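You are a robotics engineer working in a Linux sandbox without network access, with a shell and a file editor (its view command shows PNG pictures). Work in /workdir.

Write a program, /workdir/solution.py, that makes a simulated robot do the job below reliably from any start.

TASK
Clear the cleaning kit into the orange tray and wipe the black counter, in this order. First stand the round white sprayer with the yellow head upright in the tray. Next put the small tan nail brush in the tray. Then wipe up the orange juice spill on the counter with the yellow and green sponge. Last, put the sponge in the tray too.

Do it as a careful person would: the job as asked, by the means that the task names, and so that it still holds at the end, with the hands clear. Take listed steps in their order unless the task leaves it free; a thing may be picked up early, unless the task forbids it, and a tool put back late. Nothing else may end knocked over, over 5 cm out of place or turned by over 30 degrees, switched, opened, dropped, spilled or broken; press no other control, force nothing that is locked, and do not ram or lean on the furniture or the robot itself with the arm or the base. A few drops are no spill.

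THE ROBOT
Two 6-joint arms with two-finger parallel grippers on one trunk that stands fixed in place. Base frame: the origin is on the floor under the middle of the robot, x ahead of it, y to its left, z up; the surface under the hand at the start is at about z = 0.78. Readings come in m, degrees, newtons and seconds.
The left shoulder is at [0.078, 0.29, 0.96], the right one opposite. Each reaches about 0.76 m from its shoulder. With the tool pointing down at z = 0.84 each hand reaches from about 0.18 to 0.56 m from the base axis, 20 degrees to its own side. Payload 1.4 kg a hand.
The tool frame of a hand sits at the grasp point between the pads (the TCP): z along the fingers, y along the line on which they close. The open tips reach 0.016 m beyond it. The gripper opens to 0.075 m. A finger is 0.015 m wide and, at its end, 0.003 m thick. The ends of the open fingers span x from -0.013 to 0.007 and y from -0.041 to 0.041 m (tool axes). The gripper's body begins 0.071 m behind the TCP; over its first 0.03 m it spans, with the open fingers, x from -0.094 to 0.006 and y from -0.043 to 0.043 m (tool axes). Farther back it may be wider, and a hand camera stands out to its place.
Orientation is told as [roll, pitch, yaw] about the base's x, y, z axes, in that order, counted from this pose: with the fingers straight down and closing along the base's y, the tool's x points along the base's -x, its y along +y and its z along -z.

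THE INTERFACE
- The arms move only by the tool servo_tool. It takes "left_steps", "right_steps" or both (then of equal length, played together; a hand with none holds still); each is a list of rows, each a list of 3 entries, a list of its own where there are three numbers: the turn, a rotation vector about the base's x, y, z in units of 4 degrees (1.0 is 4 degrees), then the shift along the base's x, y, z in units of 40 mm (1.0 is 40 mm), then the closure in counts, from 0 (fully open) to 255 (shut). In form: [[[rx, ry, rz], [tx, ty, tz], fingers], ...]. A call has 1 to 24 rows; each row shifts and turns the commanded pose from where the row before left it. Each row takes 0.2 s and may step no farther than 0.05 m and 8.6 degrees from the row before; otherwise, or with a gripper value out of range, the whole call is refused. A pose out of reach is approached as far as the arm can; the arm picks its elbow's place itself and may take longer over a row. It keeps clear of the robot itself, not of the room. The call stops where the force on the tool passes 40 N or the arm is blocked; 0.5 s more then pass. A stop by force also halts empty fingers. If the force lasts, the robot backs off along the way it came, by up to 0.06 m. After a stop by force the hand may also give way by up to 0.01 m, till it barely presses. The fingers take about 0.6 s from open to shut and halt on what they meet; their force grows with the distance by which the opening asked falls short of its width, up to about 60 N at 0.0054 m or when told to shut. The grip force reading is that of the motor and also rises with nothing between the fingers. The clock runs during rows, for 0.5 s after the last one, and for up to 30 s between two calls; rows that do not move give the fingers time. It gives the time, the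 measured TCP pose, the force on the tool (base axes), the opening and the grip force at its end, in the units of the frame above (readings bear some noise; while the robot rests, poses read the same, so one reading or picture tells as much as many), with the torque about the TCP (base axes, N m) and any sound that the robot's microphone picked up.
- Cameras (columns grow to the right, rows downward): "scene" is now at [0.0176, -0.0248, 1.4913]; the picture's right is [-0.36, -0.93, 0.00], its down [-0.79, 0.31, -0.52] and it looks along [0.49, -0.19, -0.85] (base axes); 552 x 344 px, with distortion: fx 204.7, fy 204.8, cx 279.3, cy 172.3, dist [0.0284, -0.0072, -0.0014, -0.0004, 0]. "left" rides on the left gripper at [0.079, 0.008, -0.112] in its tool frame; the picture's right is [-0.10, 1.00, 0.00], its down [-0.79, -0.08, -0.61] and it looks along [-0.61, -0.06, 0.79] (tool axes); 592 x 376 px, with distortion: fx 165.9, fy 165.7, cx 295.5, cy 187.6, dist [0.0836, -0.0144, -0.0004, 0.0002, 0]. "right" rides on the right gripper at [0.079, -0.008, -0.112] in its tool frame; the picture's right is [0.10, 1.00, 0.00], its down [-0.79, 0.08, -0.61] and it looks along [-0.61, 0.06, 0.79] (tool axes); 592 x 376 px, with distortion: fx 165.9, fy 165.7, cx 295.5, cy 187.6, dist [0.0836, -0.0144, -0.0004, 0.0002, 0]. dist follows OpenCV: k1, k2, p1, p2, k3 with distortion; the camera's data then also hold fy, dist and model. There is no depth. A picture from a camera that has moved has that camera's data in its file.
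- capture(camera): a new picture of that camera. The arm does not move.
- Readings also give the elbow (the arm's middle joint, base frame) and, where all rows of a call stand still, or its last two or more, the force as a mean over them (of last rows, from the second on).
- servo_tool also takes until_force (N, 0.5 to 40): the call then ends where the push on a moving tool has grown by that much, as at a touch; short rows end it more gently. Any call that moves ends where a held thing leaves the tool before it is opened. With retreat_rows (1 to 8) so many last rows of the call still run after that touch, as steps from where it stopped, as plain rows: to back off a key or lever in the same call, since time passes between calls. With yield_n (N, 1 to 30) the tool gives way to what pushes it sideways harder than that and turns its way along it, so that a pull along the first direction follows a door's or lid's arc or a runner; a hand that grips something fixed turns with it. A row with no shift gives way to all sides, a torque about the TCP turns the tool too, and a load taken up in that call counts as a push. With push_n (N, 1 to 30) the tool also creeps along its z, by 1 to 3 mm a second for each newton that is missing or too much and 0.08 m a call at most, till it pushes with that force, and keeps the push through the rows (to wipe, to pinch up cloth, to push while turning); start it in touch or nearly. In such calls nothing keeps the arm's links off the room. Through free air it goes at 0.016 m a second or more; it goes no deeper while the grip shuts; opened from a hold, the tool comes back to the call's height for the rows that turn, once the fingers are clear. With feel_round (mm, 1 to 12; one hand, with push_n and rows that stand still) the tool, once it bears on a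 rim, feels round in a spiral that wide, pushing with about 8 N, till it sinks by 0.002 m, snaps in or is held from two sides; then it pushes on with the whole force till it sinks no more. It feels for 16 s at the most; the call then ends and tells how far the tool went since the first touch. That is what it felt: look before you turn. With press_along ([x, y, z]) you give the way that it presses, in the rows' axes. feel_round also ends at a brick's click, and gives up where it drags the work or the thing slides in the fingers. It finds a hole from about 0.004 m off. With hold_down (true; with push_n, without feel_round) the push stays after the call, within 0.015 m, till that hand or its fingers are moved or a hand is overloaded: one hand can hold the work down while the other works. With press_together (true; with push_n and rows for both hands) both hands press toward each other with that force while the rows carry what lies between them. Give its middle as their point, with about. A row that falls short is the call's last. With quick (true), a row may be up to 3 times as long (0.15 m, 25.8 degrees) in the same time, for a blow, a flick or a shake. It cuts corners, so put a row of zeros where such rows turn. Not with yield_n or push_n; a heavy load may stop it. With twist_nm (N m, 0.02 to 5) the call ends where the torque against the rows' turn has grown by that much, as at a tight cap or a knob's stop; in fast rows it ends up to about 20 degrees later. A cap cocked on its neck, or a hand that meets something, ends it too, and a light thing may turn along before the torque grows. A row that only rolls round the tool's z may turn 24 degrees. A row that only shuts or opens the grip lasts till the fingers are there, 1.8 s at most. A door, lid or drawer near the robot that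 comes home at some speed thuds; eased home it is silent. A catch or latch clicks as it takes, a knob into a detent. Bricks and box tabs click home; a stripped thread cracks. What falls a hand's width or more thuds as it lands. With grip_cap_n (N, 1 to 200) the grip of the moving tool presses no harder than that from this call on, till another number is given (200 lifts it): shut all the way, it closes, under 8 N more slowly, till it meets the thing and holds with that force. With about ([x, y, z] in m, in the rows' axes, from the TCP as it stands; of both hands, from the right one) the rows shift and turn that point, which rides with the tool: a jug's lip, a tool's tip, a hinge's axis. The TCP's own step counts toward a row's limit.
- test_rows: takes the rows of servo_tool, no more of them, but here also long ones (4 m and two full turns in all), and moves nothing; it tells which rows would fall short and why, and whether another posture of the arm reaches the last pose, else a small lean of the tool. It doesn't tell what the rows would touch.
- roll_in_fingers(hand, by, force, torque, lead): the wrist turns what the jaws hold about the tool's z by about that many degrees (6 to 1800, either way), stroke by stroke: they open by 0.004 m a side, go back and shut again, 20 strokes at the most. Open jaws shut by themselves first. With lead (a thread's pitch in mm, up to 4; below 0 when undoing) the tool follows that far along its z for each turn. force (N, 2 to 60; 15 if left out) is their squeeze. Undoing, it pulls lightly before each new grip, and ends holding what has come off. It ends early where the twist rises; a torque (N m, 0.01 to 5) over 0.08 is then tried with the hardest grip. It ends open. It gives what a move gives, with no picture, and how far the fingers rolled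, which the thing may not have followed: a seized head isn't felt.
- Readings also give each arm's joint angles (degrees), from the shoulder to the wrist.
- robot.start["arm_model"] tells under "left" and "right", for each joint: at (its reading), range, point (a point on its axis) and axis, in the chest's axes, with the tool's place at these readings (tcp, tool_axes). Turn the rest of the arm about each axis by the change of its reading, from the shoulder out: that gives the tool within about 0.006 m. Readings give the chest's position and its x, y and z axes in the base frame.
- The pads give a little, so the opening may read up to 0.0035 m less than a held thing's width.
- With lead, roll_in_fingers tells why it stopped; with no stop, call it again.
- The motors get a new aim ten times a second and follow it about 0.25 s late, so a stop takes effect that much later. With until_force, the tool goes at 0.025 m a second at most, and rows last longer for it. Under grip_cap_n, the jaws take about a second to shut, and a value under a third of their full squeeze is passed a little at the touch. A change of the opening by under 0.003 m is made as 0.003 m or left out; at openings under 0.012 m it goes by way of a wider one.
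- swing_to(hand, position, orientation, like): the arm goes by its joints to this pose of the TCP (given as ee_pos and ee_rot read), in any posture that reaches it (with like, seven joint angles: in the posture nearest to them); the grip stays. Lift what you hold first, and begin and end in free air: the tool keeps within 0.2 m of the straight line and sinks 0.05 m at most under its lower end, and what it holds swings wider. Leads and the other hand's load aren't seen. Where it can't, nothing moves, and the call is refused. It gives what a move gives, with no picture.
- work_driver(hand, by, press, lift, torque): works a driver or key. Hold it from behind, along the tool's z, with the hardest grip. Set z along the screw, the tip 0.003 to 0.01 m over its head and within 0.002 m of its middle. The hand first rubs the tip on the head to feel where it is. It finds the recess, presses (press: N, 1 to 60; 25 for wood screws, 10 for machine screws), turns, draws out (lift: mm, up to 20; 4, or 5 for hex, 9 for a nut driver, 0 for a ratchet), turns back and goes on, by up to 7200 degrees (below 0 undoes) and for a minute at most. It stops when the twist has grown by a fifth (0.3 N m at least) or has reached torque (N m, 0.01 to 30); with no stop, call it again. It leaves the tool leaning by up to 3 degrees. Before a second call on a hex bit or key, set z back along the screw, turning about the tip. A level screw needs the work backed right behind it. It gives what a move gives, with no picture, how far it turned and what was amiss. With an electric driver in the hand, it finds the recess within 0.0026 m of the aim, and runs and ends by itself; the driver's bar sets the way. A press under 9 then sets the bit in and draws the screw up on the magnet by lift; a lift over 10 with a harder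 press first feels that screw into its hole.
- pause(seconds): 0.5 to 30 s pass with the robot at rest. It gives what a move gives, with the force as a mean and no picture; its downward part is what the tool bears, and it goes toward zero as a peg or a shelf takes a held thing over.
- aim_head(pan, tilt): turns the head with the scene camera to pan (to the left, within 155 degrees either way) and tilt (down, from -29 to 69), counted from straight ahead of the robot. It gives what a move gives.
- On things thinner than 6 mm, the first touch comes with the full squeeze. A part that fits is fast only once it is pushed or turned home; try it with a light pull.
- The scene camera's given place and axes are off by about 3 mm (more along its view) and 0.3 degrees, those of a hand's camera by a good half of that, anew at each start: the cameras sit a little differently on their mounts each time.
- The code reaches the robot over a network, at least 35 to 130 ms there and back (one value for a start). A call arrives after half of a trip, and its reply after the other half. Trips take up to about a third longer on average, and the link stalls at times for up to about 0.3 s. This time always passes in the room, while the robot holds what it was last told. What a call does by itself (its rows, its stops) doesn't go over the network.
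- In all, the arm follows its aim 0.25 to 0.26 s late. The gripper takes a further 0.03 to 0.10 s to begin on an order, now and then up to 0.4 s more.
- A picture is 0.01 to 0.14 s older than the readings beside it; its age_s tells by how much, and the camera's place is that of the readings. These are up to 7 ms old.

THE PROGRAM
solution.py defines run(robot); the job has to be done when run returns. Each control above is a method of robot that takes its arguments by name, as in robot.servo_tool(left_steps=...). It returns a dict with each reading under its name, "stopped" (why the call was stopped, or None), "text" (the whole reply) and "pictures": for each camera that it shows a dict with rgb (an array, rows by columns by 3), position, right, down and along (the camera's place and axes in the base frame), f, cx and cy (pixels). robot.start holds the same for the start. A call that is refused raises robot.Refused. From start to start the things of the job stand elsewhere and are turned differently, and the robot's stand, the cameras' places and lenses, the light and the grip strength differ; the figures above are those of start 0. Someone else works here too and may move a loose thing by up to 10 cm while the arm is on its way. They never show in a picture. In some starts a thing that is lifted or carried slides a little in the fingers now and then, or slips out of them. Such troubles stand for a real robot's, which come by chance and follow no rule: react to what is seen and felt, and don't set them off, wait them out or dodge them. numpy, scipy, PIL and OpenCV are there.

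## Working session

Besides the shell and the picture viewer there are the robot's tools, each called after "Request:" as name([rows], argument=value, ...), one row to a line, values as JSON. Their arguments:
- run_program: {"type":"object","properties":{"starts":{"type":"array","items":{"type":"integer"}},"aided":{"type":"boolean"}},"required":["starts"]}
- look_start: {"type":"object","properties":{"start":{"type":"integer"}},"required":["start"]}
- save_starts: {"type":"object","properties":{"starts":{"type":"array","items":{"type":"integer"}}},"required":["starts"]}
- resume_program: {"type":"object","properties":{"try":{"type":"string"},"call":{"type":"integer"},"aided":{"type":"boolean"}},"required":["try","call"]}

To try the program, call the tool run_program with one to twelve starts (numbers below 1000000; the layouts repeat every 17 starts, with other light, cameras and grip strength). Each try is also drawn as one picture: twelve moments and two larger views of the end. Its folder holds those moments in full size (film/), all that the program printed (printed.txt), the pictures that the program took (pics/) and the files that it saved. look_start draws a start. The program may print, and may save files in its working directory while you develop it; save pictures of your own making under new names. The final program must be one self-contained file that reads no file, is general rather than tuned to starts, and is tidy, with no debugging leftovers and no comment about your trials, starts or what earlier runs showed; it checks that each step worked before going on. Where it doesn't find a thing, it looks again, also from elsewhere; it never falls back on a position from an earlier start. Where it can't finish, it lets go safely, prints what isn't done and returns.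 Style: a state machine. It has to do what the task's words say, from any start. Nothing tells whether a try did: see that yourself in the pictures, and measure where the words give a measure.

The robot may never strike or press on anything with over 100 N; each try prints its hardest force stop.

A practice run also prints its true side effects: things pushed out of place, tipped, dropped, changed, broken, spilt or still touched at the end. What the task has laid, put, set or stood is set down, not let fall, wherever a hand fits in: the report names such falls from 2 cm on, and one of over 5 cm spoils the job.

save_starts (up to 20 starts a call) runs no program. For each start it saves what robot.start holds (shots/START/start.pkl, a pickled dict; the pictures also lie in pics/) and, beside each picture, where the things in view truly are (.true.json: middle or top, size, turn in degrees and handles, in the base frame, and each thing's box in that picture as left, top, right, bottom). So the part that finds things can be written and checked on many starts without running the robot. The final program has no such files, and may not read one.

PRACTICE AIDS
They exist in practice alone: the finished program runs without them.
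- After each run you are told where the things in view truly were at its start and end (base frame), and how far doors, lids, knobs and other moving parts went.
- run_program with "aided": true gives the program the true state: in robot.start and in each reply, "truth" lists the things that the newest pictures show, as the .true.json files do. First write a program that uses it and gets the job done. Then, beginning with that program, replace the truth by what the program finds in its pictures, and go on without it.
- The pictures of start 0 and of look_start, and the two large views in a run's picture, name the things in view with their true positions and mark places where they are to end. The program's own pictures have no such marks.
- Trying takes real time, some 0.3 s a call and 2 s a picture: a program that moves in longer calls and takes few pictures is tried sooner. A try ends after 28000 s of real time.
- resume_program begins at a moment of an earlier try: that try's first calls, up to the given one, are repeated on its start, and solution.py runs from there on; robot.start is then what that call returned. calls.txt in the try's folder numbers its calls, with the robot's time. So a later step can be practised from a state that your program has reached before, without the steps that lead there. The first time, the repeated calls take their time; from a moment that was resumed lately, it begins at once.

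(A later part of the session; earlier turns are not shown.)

View /workdir/viz/a.png

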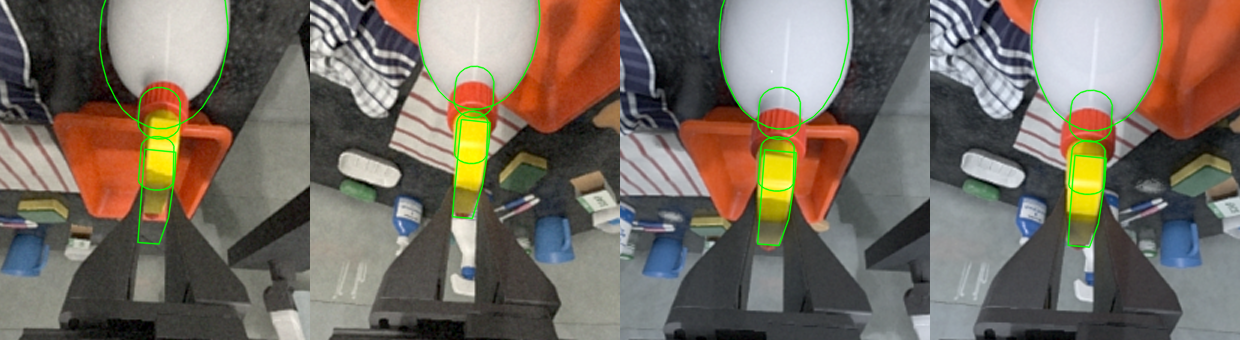

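```bash
cd /workdir && wc -l src/*.py && cat src/50_plans.py
```

```text
  166 src/10_geometry.py
  173 src/20_shapes.py
  466 src/30_vision.py
  219 src/40_arm.py
  265 src/50_plans.py
  344 src/60_job.py
 1633 total
# ---------------------------------------------------------------- plans
# "things" maps each shape that stands on the counter or in the tray to its pose.

OVER_RIM = 0.08     # a lift that takes a thing clear over the tray's rim
QUARTER_TURN = 72   # a roll from which a block settles onto its next face


def clearance(points, things):
    """For each set of points, its least distance from the things."""
    gaps = [shape.distance(apply(inverse(pose), points)).min(-1) for shape, pose in things.items()]
    return np.min([np.ones(points.shape[:-2]), *gaps], 0)


def without(things, *shapes):
    return {shape: pose for shape, pose in things.items() if shape not in shapes}


def joints_above(arm, tool, height, toward):
    """The tool raised to a height and, as far as its reach demands, turned like another pose."""
    rotvec = np.outer(np.linspace(0, 1, 6), difference(tool, toward)[0])
    poses = displaced(tool, rotvec, Z * max(0.0, height - tool[2, 3]))
    return arm.nearest(poses[np.argmax(np.minimum(arm.margin(poses), 2.0))], 1.0)


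def plan_route(arm, goal, things, lowest=0.0):
    """The lowest way to a tool pose that keeps the hand and its load well clear of everything."""
    start, best, best_room = arm.pose, None, -np.inf
    for height in [lowest] + [h for h in np.arange(0.86, 1.13, 0.02) if h > lowest]:
        stations = [arm.joints_for(start), joints_above(arm, start, height, goal),
                    joints_above(arm, goal, height, start), arm.nearest(goal, 1.0)]
        joints = []
        for first, last in zip(stations, stations[1:]):
            length = np.linalg.norm(place_of(arm.pose_for(last) - arm.pose_for(first)))
            count = int(np.ceil(max(np.abs(last - first).max() / 6.5, length / 0.028) - 0.1))
            joints.extend(np.linspace(first, last, count + 1)[1:])
        path = arm.pose_for(np.array(joints + [stations[-1]]))
        tools = np.concatenate([[start], path])
        points = arm.skin(tools, arm.opening)
        if arm.load:
            points = np.concatenate([points, apply(tools @ arm.held, arm.load.skin())], -2)
        gaps = np.minimum(clearance(points, things), points[..., 2].min(-1) - COUNTER)
        from_ends = [np.linalg.norm(points[..., :2] - points[k, :, :2], axis=-1).max(-1) for k in (0, -1)]
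        wanted = np.minimum(gaps[0] + 0.25 * from_ends[0], gaps[-1] + 0.25 * from_ends[1]) - 0.004
        room = (gaps - np.minimum(wanted, 0.028)).min()
        if room >= 0:
            return path
        if room > best_room and gaps[1:].min() > min(0.01, gaps[0]):
            best, best_room = path, room
    if best is None:
        raise Setback(f"the {arm.side} hand finds no free way")
    return best


def grips_of(shape):
    """The tool poses that take a thing, in its frame, and how awkward each is."""
    if shape is Sprayer:
        heading, skew, lean = grid((0, 180), range(-30, 31, 5), range(15, 50, 5))
        return (shift([0.003, 0, 0.182]) @ tool_turn(heading + skew, lean),
                abs(lean - 30) + 1.5 * abs(skew) + heading / 6)
    heading, lean, roll, back = grid((0, 180), range(-20, 55, 5), range(-15, 16, 3), (0, 0.01, 0.02))
    tools = tool_turn(0.0, lean, roll)
    lowest = apply(tools, Gripper.fingers(shape.size[1]))[..., 2].min(-1)
    height = shape.fingertips_at - lowest - 0.0003 * abs(roll)
    ahead = -back - 0.008 * np.sin(np.radians(lean))
    return (upright(0, 0, 0, heading) @ upright(ahead, 0, height, 0) @ tools,
            abs(lean - shape.best_lean) + 4 * abs(roll) + 1200 * back)


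def is_awkward(grip):
    """Whether a block is taken too much aslant to be wiped with or set into the tray."""
    return abs(grip[0, 2]) > np.sin(np.radians(31)) or abs(grip[1, 2]) > np.sin(np.radians(7))


def is_unsure(arm, pose, grip):
    """Whether a grip on a block at that pose is likely to miss it or to tip it."""
    return arm.strain(pose @ grip) > 10 or abs(grip[1, 2]) > np.sin(np.radians(7))


def plan_grips(arm, shape, things):
    """The grips with which the arm can take a thing where it lies, best first."""
    grips, cost = grips_of(shape)
    tools = things[shape] @ grips
    margin = np.min([arm.margin(pose) for pose in (
        tools, tools @ shape.approach, raised(tools, 0.02))], 0)
    cost = cost + np.maximum(10 - margin, 0) + 1.5 * arm.strain(tools)
    grips, tools, cost = grips[margin > 2], tools[margin > 2], cost[margin > 2]
    points = arm.skin(tools, shape.approach_opening)
    room = np.minimum(clearance(points, without(things, shape)),
                      apply(tools, Gripper.body(0))[..., 2].min(-1) - COUNTER - 0.01)
    cost = cost + 3000 * np.maximum(0.012 - room, 0)
    return [grips[k] for k in np.argsort(cost) if room[k] > 0.003]


def plan_nudge(arm, shape, pose, obstacles):
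    """Two tool poses between which the fingertips draw the nearer end of a block toward the arm.

    None if the block points at the arm already, or if the fingers cannot get behind it.
    """
    way = -about(Z, arm.bearing(place_of(pose)))[:3, 0]
    along, across = way @ pose[:3, :2]
    contact = apply(pose, np.array([[0.026 * np.sign(along), -shape.size[1] / 2 * np.sign(across), 0.011]]))[0]
    aside, lean, run_up = grid(range(-45, 46, 15), range(0, 55, 5), (0.02, 0.03, 0.04, 0.05))
    touch = shift(contact) @ tool_turn(arm.bearing(contact) + aside, lean) @ shift([0, 0, -0.016])
    starts, ends = shift(-np.outer(run_up, way)) @ touch, shift(0.035 * way) @ touch
    margin = np.min([arm.margin(tool) for tool in (starts, ends, starts @ shape.approach)], 0)
    room = np.minimum(clearance(arm.skin(starts, Gripper.for_nudging), obstacles),
                      clearance(arm.skin(ends, Gripper.for_nudging), without(obstacles, shape)))
    cost = lean + 0.5 * abs(aside) + 300 * run_up + arm.strain(starts) + 3000 * np.maximum(0.01 - room, 0)
    usable = np.flatnonzero((margin > 3) & (room > 0.002))
    if abs(across) < 0.55 or len(usable) == 0:
        return None
    best = usable[np.argmin(cost[usable])]
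    return starts[best], ends[best]


def plan_spots(arm, shape, held, things):
    """Poses in the tray for a thing held like that, and how much room each leaves round it."""
    x, y, yaw = grid(np.arange(-0.09, 0.091, 0.005), np.arange(-0.06, 0.061, 0.005), range(0, 360, 15))
    spots, others = things[Tray] @ upright(x, y, Tray.floor, yaw), without(things, shape)
    tools = spots @ inverse(held)
    spots = spots[np.minimum(arm.margin(tools), arm.margin(raised(tools, OVER_RIM))) > 3]
    for points in (shape.skin()[::10], shape.skin()):
        room = clearance(apply(spots, points), others)
        spots, room = spots[room > -shape.give], room[room > -shape.give]
    tools = spots @ inverse(held)
    hand = np.min([clearance(arm.skin(raised(tools, height), shape.width), others)
                   for height in (0, OVER_RIM / 2)], 0)
    # The fingers open slowly and may brush against what stands beside them.
    opened = clearance(apply(tools, Gripper.fingers(shape.release_opening)), others) + 0.005
    hand = np.minimum(hand, opened)
    return spots[hand > 0.001], np.minimum(room, hand)[hand > 0.001]


def plan_spot(arm, shape, held, things):
    """Where in the tray to set a held thing down; None if there is no room for it."""
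    spots, room = plan_spots(arm, shape, held, things)
    if len(spots) == 0:
        return None
    tools = spots @ inverse(held)
    score = -0.00002 * np.abs(arm.joints_for(tools)[:, 5]) - 0.0002 * arm.strain(tools)
    if shape is Sprayer:
        from_left_arm = np.linalg.norm(place_of(spots)[:, :2] - [0.06, 0.3], axis=1)
        score = 5 * score + np.minimum(room, 0.010) + 0.2 * from_left_arm
    elif shape is Brush and Sponge in things and not in_tray(things[Sponge], things[Tray]):
        left = room_for_sponge(arm, spots, things)
        score += np.minimum(room + 0.003, left) + 0.1 * (room + left)
    else:
        score += room
    return spots[np.argmax(score)]


def room_for_sponge(arm, brush_spots, things):
    """For each spot of the brush, the most room that the sponge would still find."""
    grip = shift([0, 0, 0.025]) @ tool_turn(0.0, 20.0)
    spots, room = plan_spots(arm, Sponge, inverse(grip), without(things, Brush))
    points = np.vstack([Sponge.skin()[1::2], apply(grip, Gripper.fingers(Sponge.size[1])[:36:3])])
    best, to_brush = np.full(len(brush_spots), -0.02), inverse(brush_spots)
    for k in np.argsort(-room)[:400:2]:
        gaps = Brush.distance(apply(to_brush @ spots[k], points)).min(-1)
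        best = np.maximum(best, np.minimum(gaps, room[k]))
    return best


def plan_tray_views(arm, things):
    """Tool poses from which the hand's camera sees the whole tray from different sides."""
    middle, views = place_of(things[Tray]), []
    for aside in (45, 0, -45):
        heading = arm.bearing(middle) + aside * arm.sign
        height, lean = grid((0.99, 1.02, 1.05), (10, 15, 20, 25, 30, 35, 40))
        back = np.multiply.outer((height - 0.84) * np.tan(np.radians(lean)) + 0.01, X)
        tools = upright(*middle[:2], height, heading) @ shift(-back) @ tool_turn(0.0, lean)
        usable = (arm.margin(tools) > 6) & (clearance(arm.skin(tools, Gripper.widest), things) > 0.04)
        views.extend(tools[usable][:1])
    return views


def plan_counter_spot(arm, near, things, clutter, spill):
    """The nearest free place on the counter to set the load down and take it again with a good grip.

    A block that has tumbled is set on its edge, so that it comes to lie a quarter turn further.
    """
    shape = arm.load
    posture = shape.rolled(QUARTER_TURN) if shape.tumbled else np.eye(4)
    hold = posture @ inverse(arm.held)
    x, y, yaw = grid(np.arange(-0.16, 0.161, 0.02), np.arange(-0.16, 0.161, 0.02), range(0, 360, 15))
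    spots = upright(near[0, 3] + x, near[1, 3] + y, COUNTER, yaw_of(near) + yaw)
    grips, cost = grips_of(shape)
    easy = grips[np.argmin(cost)]
    reached = np.min([arm.margin(spots @ tool) for grip in (hold, easy)
                      for tool in (grip, grip @ shape.approach)], 0) > 4
    reached &= place_of(spots)[:, 0] > min(near[0, 3], things[Tray][0, 3]) - 0.001
    cost = np.hypot(x, y) + 0.0003 * abs(wrap(yaw)) + 0.01 * arm.strain(spots @ easy)
    spots, cost = spots[reached], cost[reached]
    points = np.concatenate([apply(spots, shape.skin())] + [
        arm.skin(spots @ grip, shape.approach_opening) for grip in (hold, easy)], -2)
    room = clearance(points, without(things, shape))
    spots, cost, points, room = (array[room > 0.008] for array in (spots, cost, points, room))
    if len(spots) == 0:
        raise Setback(f"there is no place to set the {shape.name} down")
    if spill is not None:
        room = np.minimum(room, clutter.distance(points).min(-1))
        room = np.minimum(room, shape.distance(apply(inverse(spots), spill.outset[::5])).min(-1))
    return spots[np.argmin(cost + 10 * np.maximum(0.02 - room, 0))] @ posture


def plan_strokes(arm, juice, things, clutter):
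    """Strokes of the held sponge, across its length, that cover the juice; each as its two ends."""
    half_lane, overrun = 0.034, 0.035
    yaw, aside = grid(range(0, 360, 15), np.arange(-0.06, 0.061, 0.01))
    lanes = upright(*juice.mean(0), yaw) @ upright(aside, 0, 0, 0)
    stations = np.arange(-0.12, 0.121, 0.01)
    poses = lanes[:, None] @ upright(0, stations, 0, 0)
    tools = poses @ inverse(arm.held)
    free = np.minimum(arm.margin(tools), arm.margin(raised(tools, 0.03))) > 4
    sponge = np.vstack([Sponge.skin(), Sponge.skin() + 0.02 * Z])
    points = np.concatenate([apply(poses[free], sponge), arm.skin(tools[free], arm.opening)[:, ::3]], -2)
    crowded = np.zeros(free.shape, bool)
    crowded[free] = clutter.distance(points).min(-1) < 0.008
    free[free] = clearance(points, without(things, Sponge)) > 0.008
    local = apply(inverse(lanes), juice)
    left, strokes, last_yaw = np.ones(len(juice), bool), [], yaw_of(arm.pose @ arm.held)
    while left.any() and len(strokes) < 4:
        options = []
        for k, usable in itertools.product(range(len(lanes)), (free & ~crowded, free)):
            across, along = np.abs(local[k, :, 0]), local[k, :, 1]
            inside = left & (across < half_lane)
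            if not inside.any():
                continue
            wanted = (stations > along[inside].min() - overrun) & (stations < along[inside].max() + overrun)
            run = max(np.split(np.arange(len(stations)), np.flatnonzero(np.diff(usable[k] & wanted)) + 1),
                      key=lambda part: (usable[k] & wanted)[part].sum())
            if len(run) < 5 or not (usable[k] & wanted)[run].all():
                continue
            wiped = inside & (along > stations[run[0]]) & (along < stations[run[-1]])
            score = (wiped.sum() / left.sum() + 0.3 * len(run) / wanted.sum() - 0.15 * crowded[k, run].sum()
                     - 0.001 * abs(wrap(yaw[k] - last_yaw)) - 2 * across[inside].mean())
            options.append((score, k, run, wiped))
        if not options:
            break
        _, k, run, wiped = max(options, key=lambda option: option[0])
        if not wiped.any():
            break
        strokes.append(poses[k, run[[0, -1]]])
        left, last_yaw = left & ~wiped, yaw[k]
    return strokes


def plan_lookout(arm, eye, spill, things, clutter):
    """A tool pose, low over the counter, at which the arm does not hide the spill from the head."""
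    middle, now = spill.outset.mean(0), arm.pose @ arm.held
    x, y, yaw = grid(np.arange(-0.04, 0.21, 0.02), np.arange(-0.2, 0.21, 0.02), range(-60, 61, 30))
    poses = upright(middle[0] + x, middle[1] + y, COUNTER + 0.05, yaw_of(now) + yaw)
    poses = poses[arm.margin(poses @ inverse(arm.held)) > 4]
    tools = poses @ inverse(arm.held)
    points = np.concatenate([apply(poses, Sponge.skin()), arm.skin(tools, arm.opening)[:, ::3]], -2)
    room = np.minimum(clearance(points, without(things, Sponge)), clutter.distance(points).min(-1) + 0.005)
    gaps = []
    for solid, radius in ((points, 0.0), (arm.spine(tools), 0.05)):
        scale = (eye[2] - COUNTER) / (eye[2] - solid[..., 2:])
        shadow = eye + (solid - eye) * scale
        gaps.append((np.linalg.norm(shadow - middle, axis=-1) - radius * scale[..., 0]).min(-1))
    in_sight = np.min(gaps, 0) - np.linalg.norm(spill.outset - middle, axis=-1).max()
    score = (np.minimum(in_sight, 0.03) + 10 * np.minimum(room - 0.02, 0)
             - 0.05 * np.linalg.norm(place_of(poses - now), axis=-1))
    return tools[np.argmax(score)]
```

```bash
cd /workdir && cat src/60_job.py
```

```text
# ---------------------------------------------------------------- the job

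def unhindered(stopped):
    if stopped:
        raise Setback(stopped)


class Job:
    """The state machine: each state is a method that returns the next one.

    survey -> calibrate -> reach -> grasp -> stow -> survey, for each thing in turn. With the sponge,
    wipe and inspect come before stow. A setback leads to recover, and from there back to survey.
    """

    HEAD_POSES = ((0, 55), (25, 55), (-25, 55), (0, 42), (0, 66))
    PATIENCE = 7   # tries at one step

    def __init__(self, robot):
        self.robot = robot
        self.arms = Arm(robot, "right"), Arm(robot, "left")
        self.head = None
        self.things, self.spill, self.clutter = {}, None, None
        self.arm = self.kind = self.shape = self.grip = self.aim = None
        self.tries, self.wipes, self.nudges = {}, 0, 0

    def run(self):
        state, setbacks = self.survey, 0
        while state is not None:
            try:
                state = state()
            except (Setback, self.robot.Refused) as setback:
                print(f"Setback in {state.__name__}: {setback}")
                setbacks += 1
                state = self.recover if setbacks < 4 * self.PATIENCE else self.give_up

    # What is known.

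    def stowed(self, shape):
        return shape in self.things and in_tray(self.things[shape], self.things[Tray])

    def as_it_lies(self, kind):
        return next((shape for shape in self.things if issubclass(shape, kind)), None)

    def wiped(self):
        return self.spill is not None and len(self.spill.juice) == 0

    def steps_left(self):
        """The steps that are not done, in their order, each with the thing that it takes."""
        steps = (("stand the sprayer in the tray", Sprayer, self.stowed(Sprayer)),
                 ("put the nail brush in the tray", Brush, self.stowed(Brush)),
                 ("wipe up the juice", Sponge, self.wiped()),
                 ("put the sponge in the tray", Sponge, self.stowed(Sponge)))
        return [(words, shape) for words, shape, done in steps if not done]

    def note(self, shape, pose):
        self.things[shape] = standing(pose, COUNTER + Tray.floor * in_tray(pose, self.things[Tray]))

    # Looking.

    def scene(self, head=HEAD_POSES[0]):
        if head != self.head:
            self.robot.aim_head(pan=head[0], tilt=head[1])
            self.head = head
        return View(self.robot.capture(camera="scene")["pictures"]["scene"])

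    def take_stock(self, view):
        """Add what a view shows to the things that are known."""
        tray = self.things[Tray] if Tray in self.things else find_tray(view)
        if tray is None:
            return
        self.things[Tray] = standing(tray)
        for kind in (Sprayer, Brush, Sponge):
            found = None if self.as_it_lies(kind) else find_either_way(view, kind, tray)
            if found:
                self.note(*found)

    def take_stock_of_spill(self, view):
        if self.spill is None:
            self.spill = Spill.find(view, self.things)
            if self.spill is not None:
                self.clutter = Clutter(view, self.things, self.spill)
        elif self.stowed(Sponge):
            self.spill.look_again(view, self.things, self.clutter)

    def look_closely(self):
        """The wanted thing's pose as the hand's camera sees it, height included."""
        view, last = self.arm.look(), self.things[self.shape]
        found = find_either_way(view, self.kind, self.things[Tray], last)
        if found is None:
            raise Setback(f"the {self.kind.name} is not where it was")
        del self.things[self.shape]
        self.shape, pose = found
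        pose = aligned(pose, last) if self.shape.symmetric else pose
        self.note(self.shape, pose)
        return standing(pose, pose[2, 3])

    def check_load(self):
        """See that the hand still holds its load, and how; returns the hand's view."""
        arm = self.arm
        if not arm.holds():
            raise Setback(f"the {arm.load.name} is not in the hand")
        view = arm.look()
        held = find_held(view, arm.load, arm.pose, arm.held) if arm.load is Sprayer else None
        if held is not None:
            arm.held = held
        return view

    def tray_has_moved(self):
        """Look at the tray past the arm; if it has been moved, what is in it has moved along."""
        last = self.things[Tray]
        tray = find_tray(self.scene(), last)
        if tray is None or not differ(last, aligned(tray, last), 0.012, 4):
            return False
        for shape in [Tray] + [shape for shape in (Sprayer, Brush, Sponge) if self.stowed(shape)]:
            self.things[shape] = aligned(tray, last) @ inverse(last) @ self.things[shape]
        return True

    # Moving.

    def obstacles(self):
        return self.things if self.clutter is None else {**self.things, self.clutter: np.eye(4)}

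    def travel(self, arm, goal, lowest=0.0):
        unhindered(arm.follow(plan_route(arm, goal, without(self.obstacles(), arm.load), lowest)))

    def park(self, arm):
        goal = shift([0.25, -0.46 * arm.sign, 1.03]) @ tool_turn(-40.0 * arm.sign, 12.0)
        if np.linalg.norm(place_of(goal - arm.pose)) > 0.05:
            self.travel(arm, goal, 0.0 if Sprayer in self.things else 1.04)

    def set_down(self, spot):
        """From above a spot, lower the load onto it, let go and draw the hand back."""
        arm, shape = self.arm, self.arm.load
        for height in (0.025, 0.012):
            unhindered(arm.move(raised(spot @ inverse(arm.held), height), 0.008))
            self.check_load()
        unhindered(arm.settle(raised(spot @ inverse(arm.held), 0.012)))
        unhindered(arm.move(raised(spot @ inverse(arm.held), -0.005), 0.004))
        rest, arm.load, self.things[shape] = arm.pose, None, spot
        if shape is Sponge:
            self.shed_sponge(rest)
        else:
            arm.set_fingers(shape.release_opening)
        unhindered(arm.move(rest @ shape.approach))

    def shed_sponge(self, rest):
        """Open the fingers and see that the sponge stays behind, as it may cling to one of them."""
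        arm, spot = self.arm, self.things[Sponge]
        for _ in range(3):
            arm.set_fingers(Sponge.size[1])
            arm.set_fingers(Sponge.release_opening, 2)
            unhindered(arm.move(rest @ shift(0.8 * place_of(Sponge.approach))))
            if sponge_lies_flat(arm.look(), spot):
                return
            unhindered(arm.move(rest))
            arm.set_fingers(0.8 * Sponge.size[1])
        raise Setback("the sponge clings to the fingers")

    # The states.

    def survey(self):
        """With the hands out of the way, see how things stand and choose the next step."""
        for arm in self.arms:
            self.park(arm)
        self.things = {}
        for head in self.HEAD_POSES:
            view = self.scene(head)
            self.take_stock(view)
            if self.stowed(Sprayer) and self.stowed(Brush):
                self.take_stock_of_spill(view)
            if not self.steps_left():
                return self.finish
            step, self.kind = self.steps_left()[0]
            self.shape = self.as_it_lies(self.kind)
            in_sight = self.shape is not None and (self.kind is not Sponge or self.spill is not None)
            if in_sight:
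                break
        self.tries[step] = self.tries.get(step, 0) + 1
        if self.tries[step] > self.PATIENCE:
            return self.give_up
        if not in_sight:
            raise Setback(f"cannot see what it takes to {step}")
        place = place_of(self.things[self.shape])
        self.arm = min(self.arms, key=lambda arm: (
            not plan_grips(arm, self.shape, self.things), np.linalg.norm(place - place_of(arm.base))))
        return self.reach if self.arm.calibrated else self.calibrate

    def calibrate(self):
        """Find the arm's errors by looking at the tray from several sides."""
        arm, sightings = self.arm, []
        for tool in plan_tray_views(arm, self.things):
            self.travel(arm, tool)
            view = arm.look()
            sightings.extend((view, arm.read_pose, view.outline(patch))
                             for patch in blobs(view.mask("orange"), 500)[:1])
        if self.tray_has_moved():
            raise Setback("the tray has been moved")
        if not sightings or not arm.calibrate(sightings, self.things[Tray]):
            raise Setback(f"the {arm.side} hand's camera does not see the tray as it should")
        return self.reach

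    def reach(self):
        """Bring the open hand to where it has the thing in close view."""
        arm = self.arm
        for _ in range(4):
            shape = self.shape
            arm.set_fingers(shape.approach_opening, 1)
            grips, expected = plan_grips(arm, shape, self.things), self.things[shape]
            unsure = not grips or (self.nudges < 3 and is_unsure(arm, expected, grips[0]))
            if unsure and shape is not Sprayer and plan_nudge(arm, shape, expected, self.obstacles()):
                return self.nudge
            if not grips:
                raise Setback(f"the {shape.name} is out of reach")
            self.grip = grips[0]
            self.travel(arm, raised(expected @ self.grip @ shape.approach, shape.headroom))
            self.aim = self.look_closely()
            if self.shape is shape and not differ(expected, self.aim, 0.025, 15):
                return self.grasp
        raise Setback(f"the {shape.name} does not stay in its place")

    def nudge(self):
        """Push a block with the fingertips to where it is easier to take."""
        arm, shape = self.arm, self.shape
        self.nudges += 1
        arm.set_fingers(Gripper.for_nudging)
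        self.travel(arm, plan_nudge(arm, shape, self.things[shape], self.obstacles())[0] @ shape.approach)
        pose = self.look_closely()
        stroke = plan_nudge(arm, self.shape, pose, self.obstacles())
        if stroke is None:
            raise Setback(f"the fingers cannot get behind the {shape.name}")
        start, end = stroke
        unhindered(arm.move(start @ shape.approach) or arm.move(start, 0.008) or arm.move(end, 0.006))
        clear = between(end, start, 0.015)[0]
        unhindered(arm.move(clear) or arm.move(raised(clear, 0.06)))
        del self.things[self.shape]
        return self.survey

    def grasp(self):
        """Close in on the thing, looking on the way, take it and lift it."""
        arm, shape = self.arm, self.shape
        for share in (1.0, 0.55) if shape.headroom else (0.55,):
            unhindered(arm.settle(self.aim @ self.grip @ shift(share * place_of(shape.approach))))
            last, self.aim = self.aim, self.look_closely()
            if self.shape is not shape or differ(last, self.aim, 0.015, 20):
                raise Setback(f"the {shape.name} has been moved")
        tool = self.aim @ self.grip
        unhindered(arm.creep(tool @ shift(0.45 * place_of(shape.approach)), tool))
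        arm.set_fingers(shape.grip_opening, 6)
        if not arm.holds():
            raise Setback(f"the fingers have missed the {shape.name}")
        tool = inverse(self.aim) @ arm.pose
        centred = about(Z, -wrap(yaw_of(tool), 180)) @ shift(-Y * tool[1, 3]) @ tool
        arm.load, arm.held = shape, inverse(centred)
        unhindered(arm.move(raised(arm.pose, 0.025), 0.008))
        self.check_load()
        if shape.tumbled or (shape is Sponge and is_awkward(self.grip)):
            return self.set_aside
        return self.wipe if shape is Sponge and not self.wiped() else self.stow

    def set_aside(self):
        """Set the load down on the counter, to turn it over or to take it with a better grip."""
        arm = self.arm
        spot = plan_counter_spot(arm, self.aim, self.things, self.clutter, self.spill)
        self.travel(arm, raised(spot @ inverse(arm.held), 0.03))
        self.set_down(spot)
        return self.survey

    def wipe(self):
        """Rub the sponge to and fro over the juice, harder each time that some is left."""
        arm, depth = self.arm, 0.008 + 0.003 * min(self.wipes, 3)
        self.wipes += 1
        strokes = plan_strokes(arm, self.spill.juice, self.things, self.clutter)
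        if not strokes:
            raise Setback("the sponge cannot get at the juice")
        for ends in strokes:
            near, far = sorted(ends @ inverse(arm.held), key=lambda end: np.linalg.norm(place_of(end - arm.pose)))
            start = between(near, far, 0.02)[0]
            self.travel(arm, raised(start, 0.025))
            path = [arm.pose]
            for station in (start, far, near, between(near, far, 0.06)[0]):
                path.extend(between(path[-1], raised(station, -depth), 0.015))
            path.extend(between(path[-1], raised(path[-1], 0.03 + depth), 0.01))
            unhindered(arm.follow(path[1:]))
            self.check_load()
        return self.inspect

    def inspect(self):
        """Hold the sponge aside and see whether any juice is left."""
        arm, eye = self.arm, place_of(self.scene().pose)
        self.travel(arm, plan_lookout(arm, eye, self.spill, self.things, self.clutter))
        self.spill.look_again(self.scene(), {**self.things, Sponge: arm.pose @ arm.held}, self.clutter)
        return self.stow if self.wiped() or self.wipes >= self.PATIENCE else self.wipe

    def stow(self):
        """Carry the load to a free spot in the tray and set it down there."""
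        arm, shape = self.arm, self.arm.load
        for _ in range(4):
            held, spot = arm.held, plan_spot(arm, shape, arm.held, self.things)
            if spot is None:
                raise Setback(f"held like this, the {shape.name} finds no room in the tray")
            self.travel(arm, raised(spot @ inverse(held), OVER_RIM))
            self.check_load()
            if not self.tray_has_moved() and not differ(inverse(held), inverse(arm.held), 0.008, 6):
                self.set_down(spot)
                return self.survey
        raise Setback(f"the {shape.name} does not stay as it is held")

    def recover(self):
        """Get the hand free and empty."""
        arm = self.arm
        if arm is None:
            return self.survey
        if arm.load and arm.holds():
            return self.set_aside
        self.things.pop(arm.load, None)
        arm.load = None
        if arm.pose[2, 3] < 1.0:
            arm.set_fingers(self.kind.release_opening)
            arm.move(arm.pose_for(arm.nearest(arm.pose @ self.kind.approach)))
        return self.survey

    def give_up(self):
        """Lower what is still held till it rests, let go, and tell what is not done."""
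        for arm in self.arms:
            try:
                if arm.load and arm.holds():
                    underside = apply(arm.pose @ arm.held, arm.load.skin())[:, 2].min()
                    arm.move(raised(arm.pose, COUNTER - underside), until_force=8)
                    arm.set_fingers(arm.load.release_opening)
                    arm.move(arm.pose @ arm.load.approach)
                arm.load = None
                self.park(arm)
            except (Setback, self.robot.Refused) as setback:
                print(f"The {arm.side} hand stays where it is: {setback}")
        print("Not done:", "; ".join(words for words, _ in self.steps_left()))

    def finish(self):
        print("Done: the counter is wiped and the kit is in the tray.")


def run(robot):
    Job(robot).run()
```

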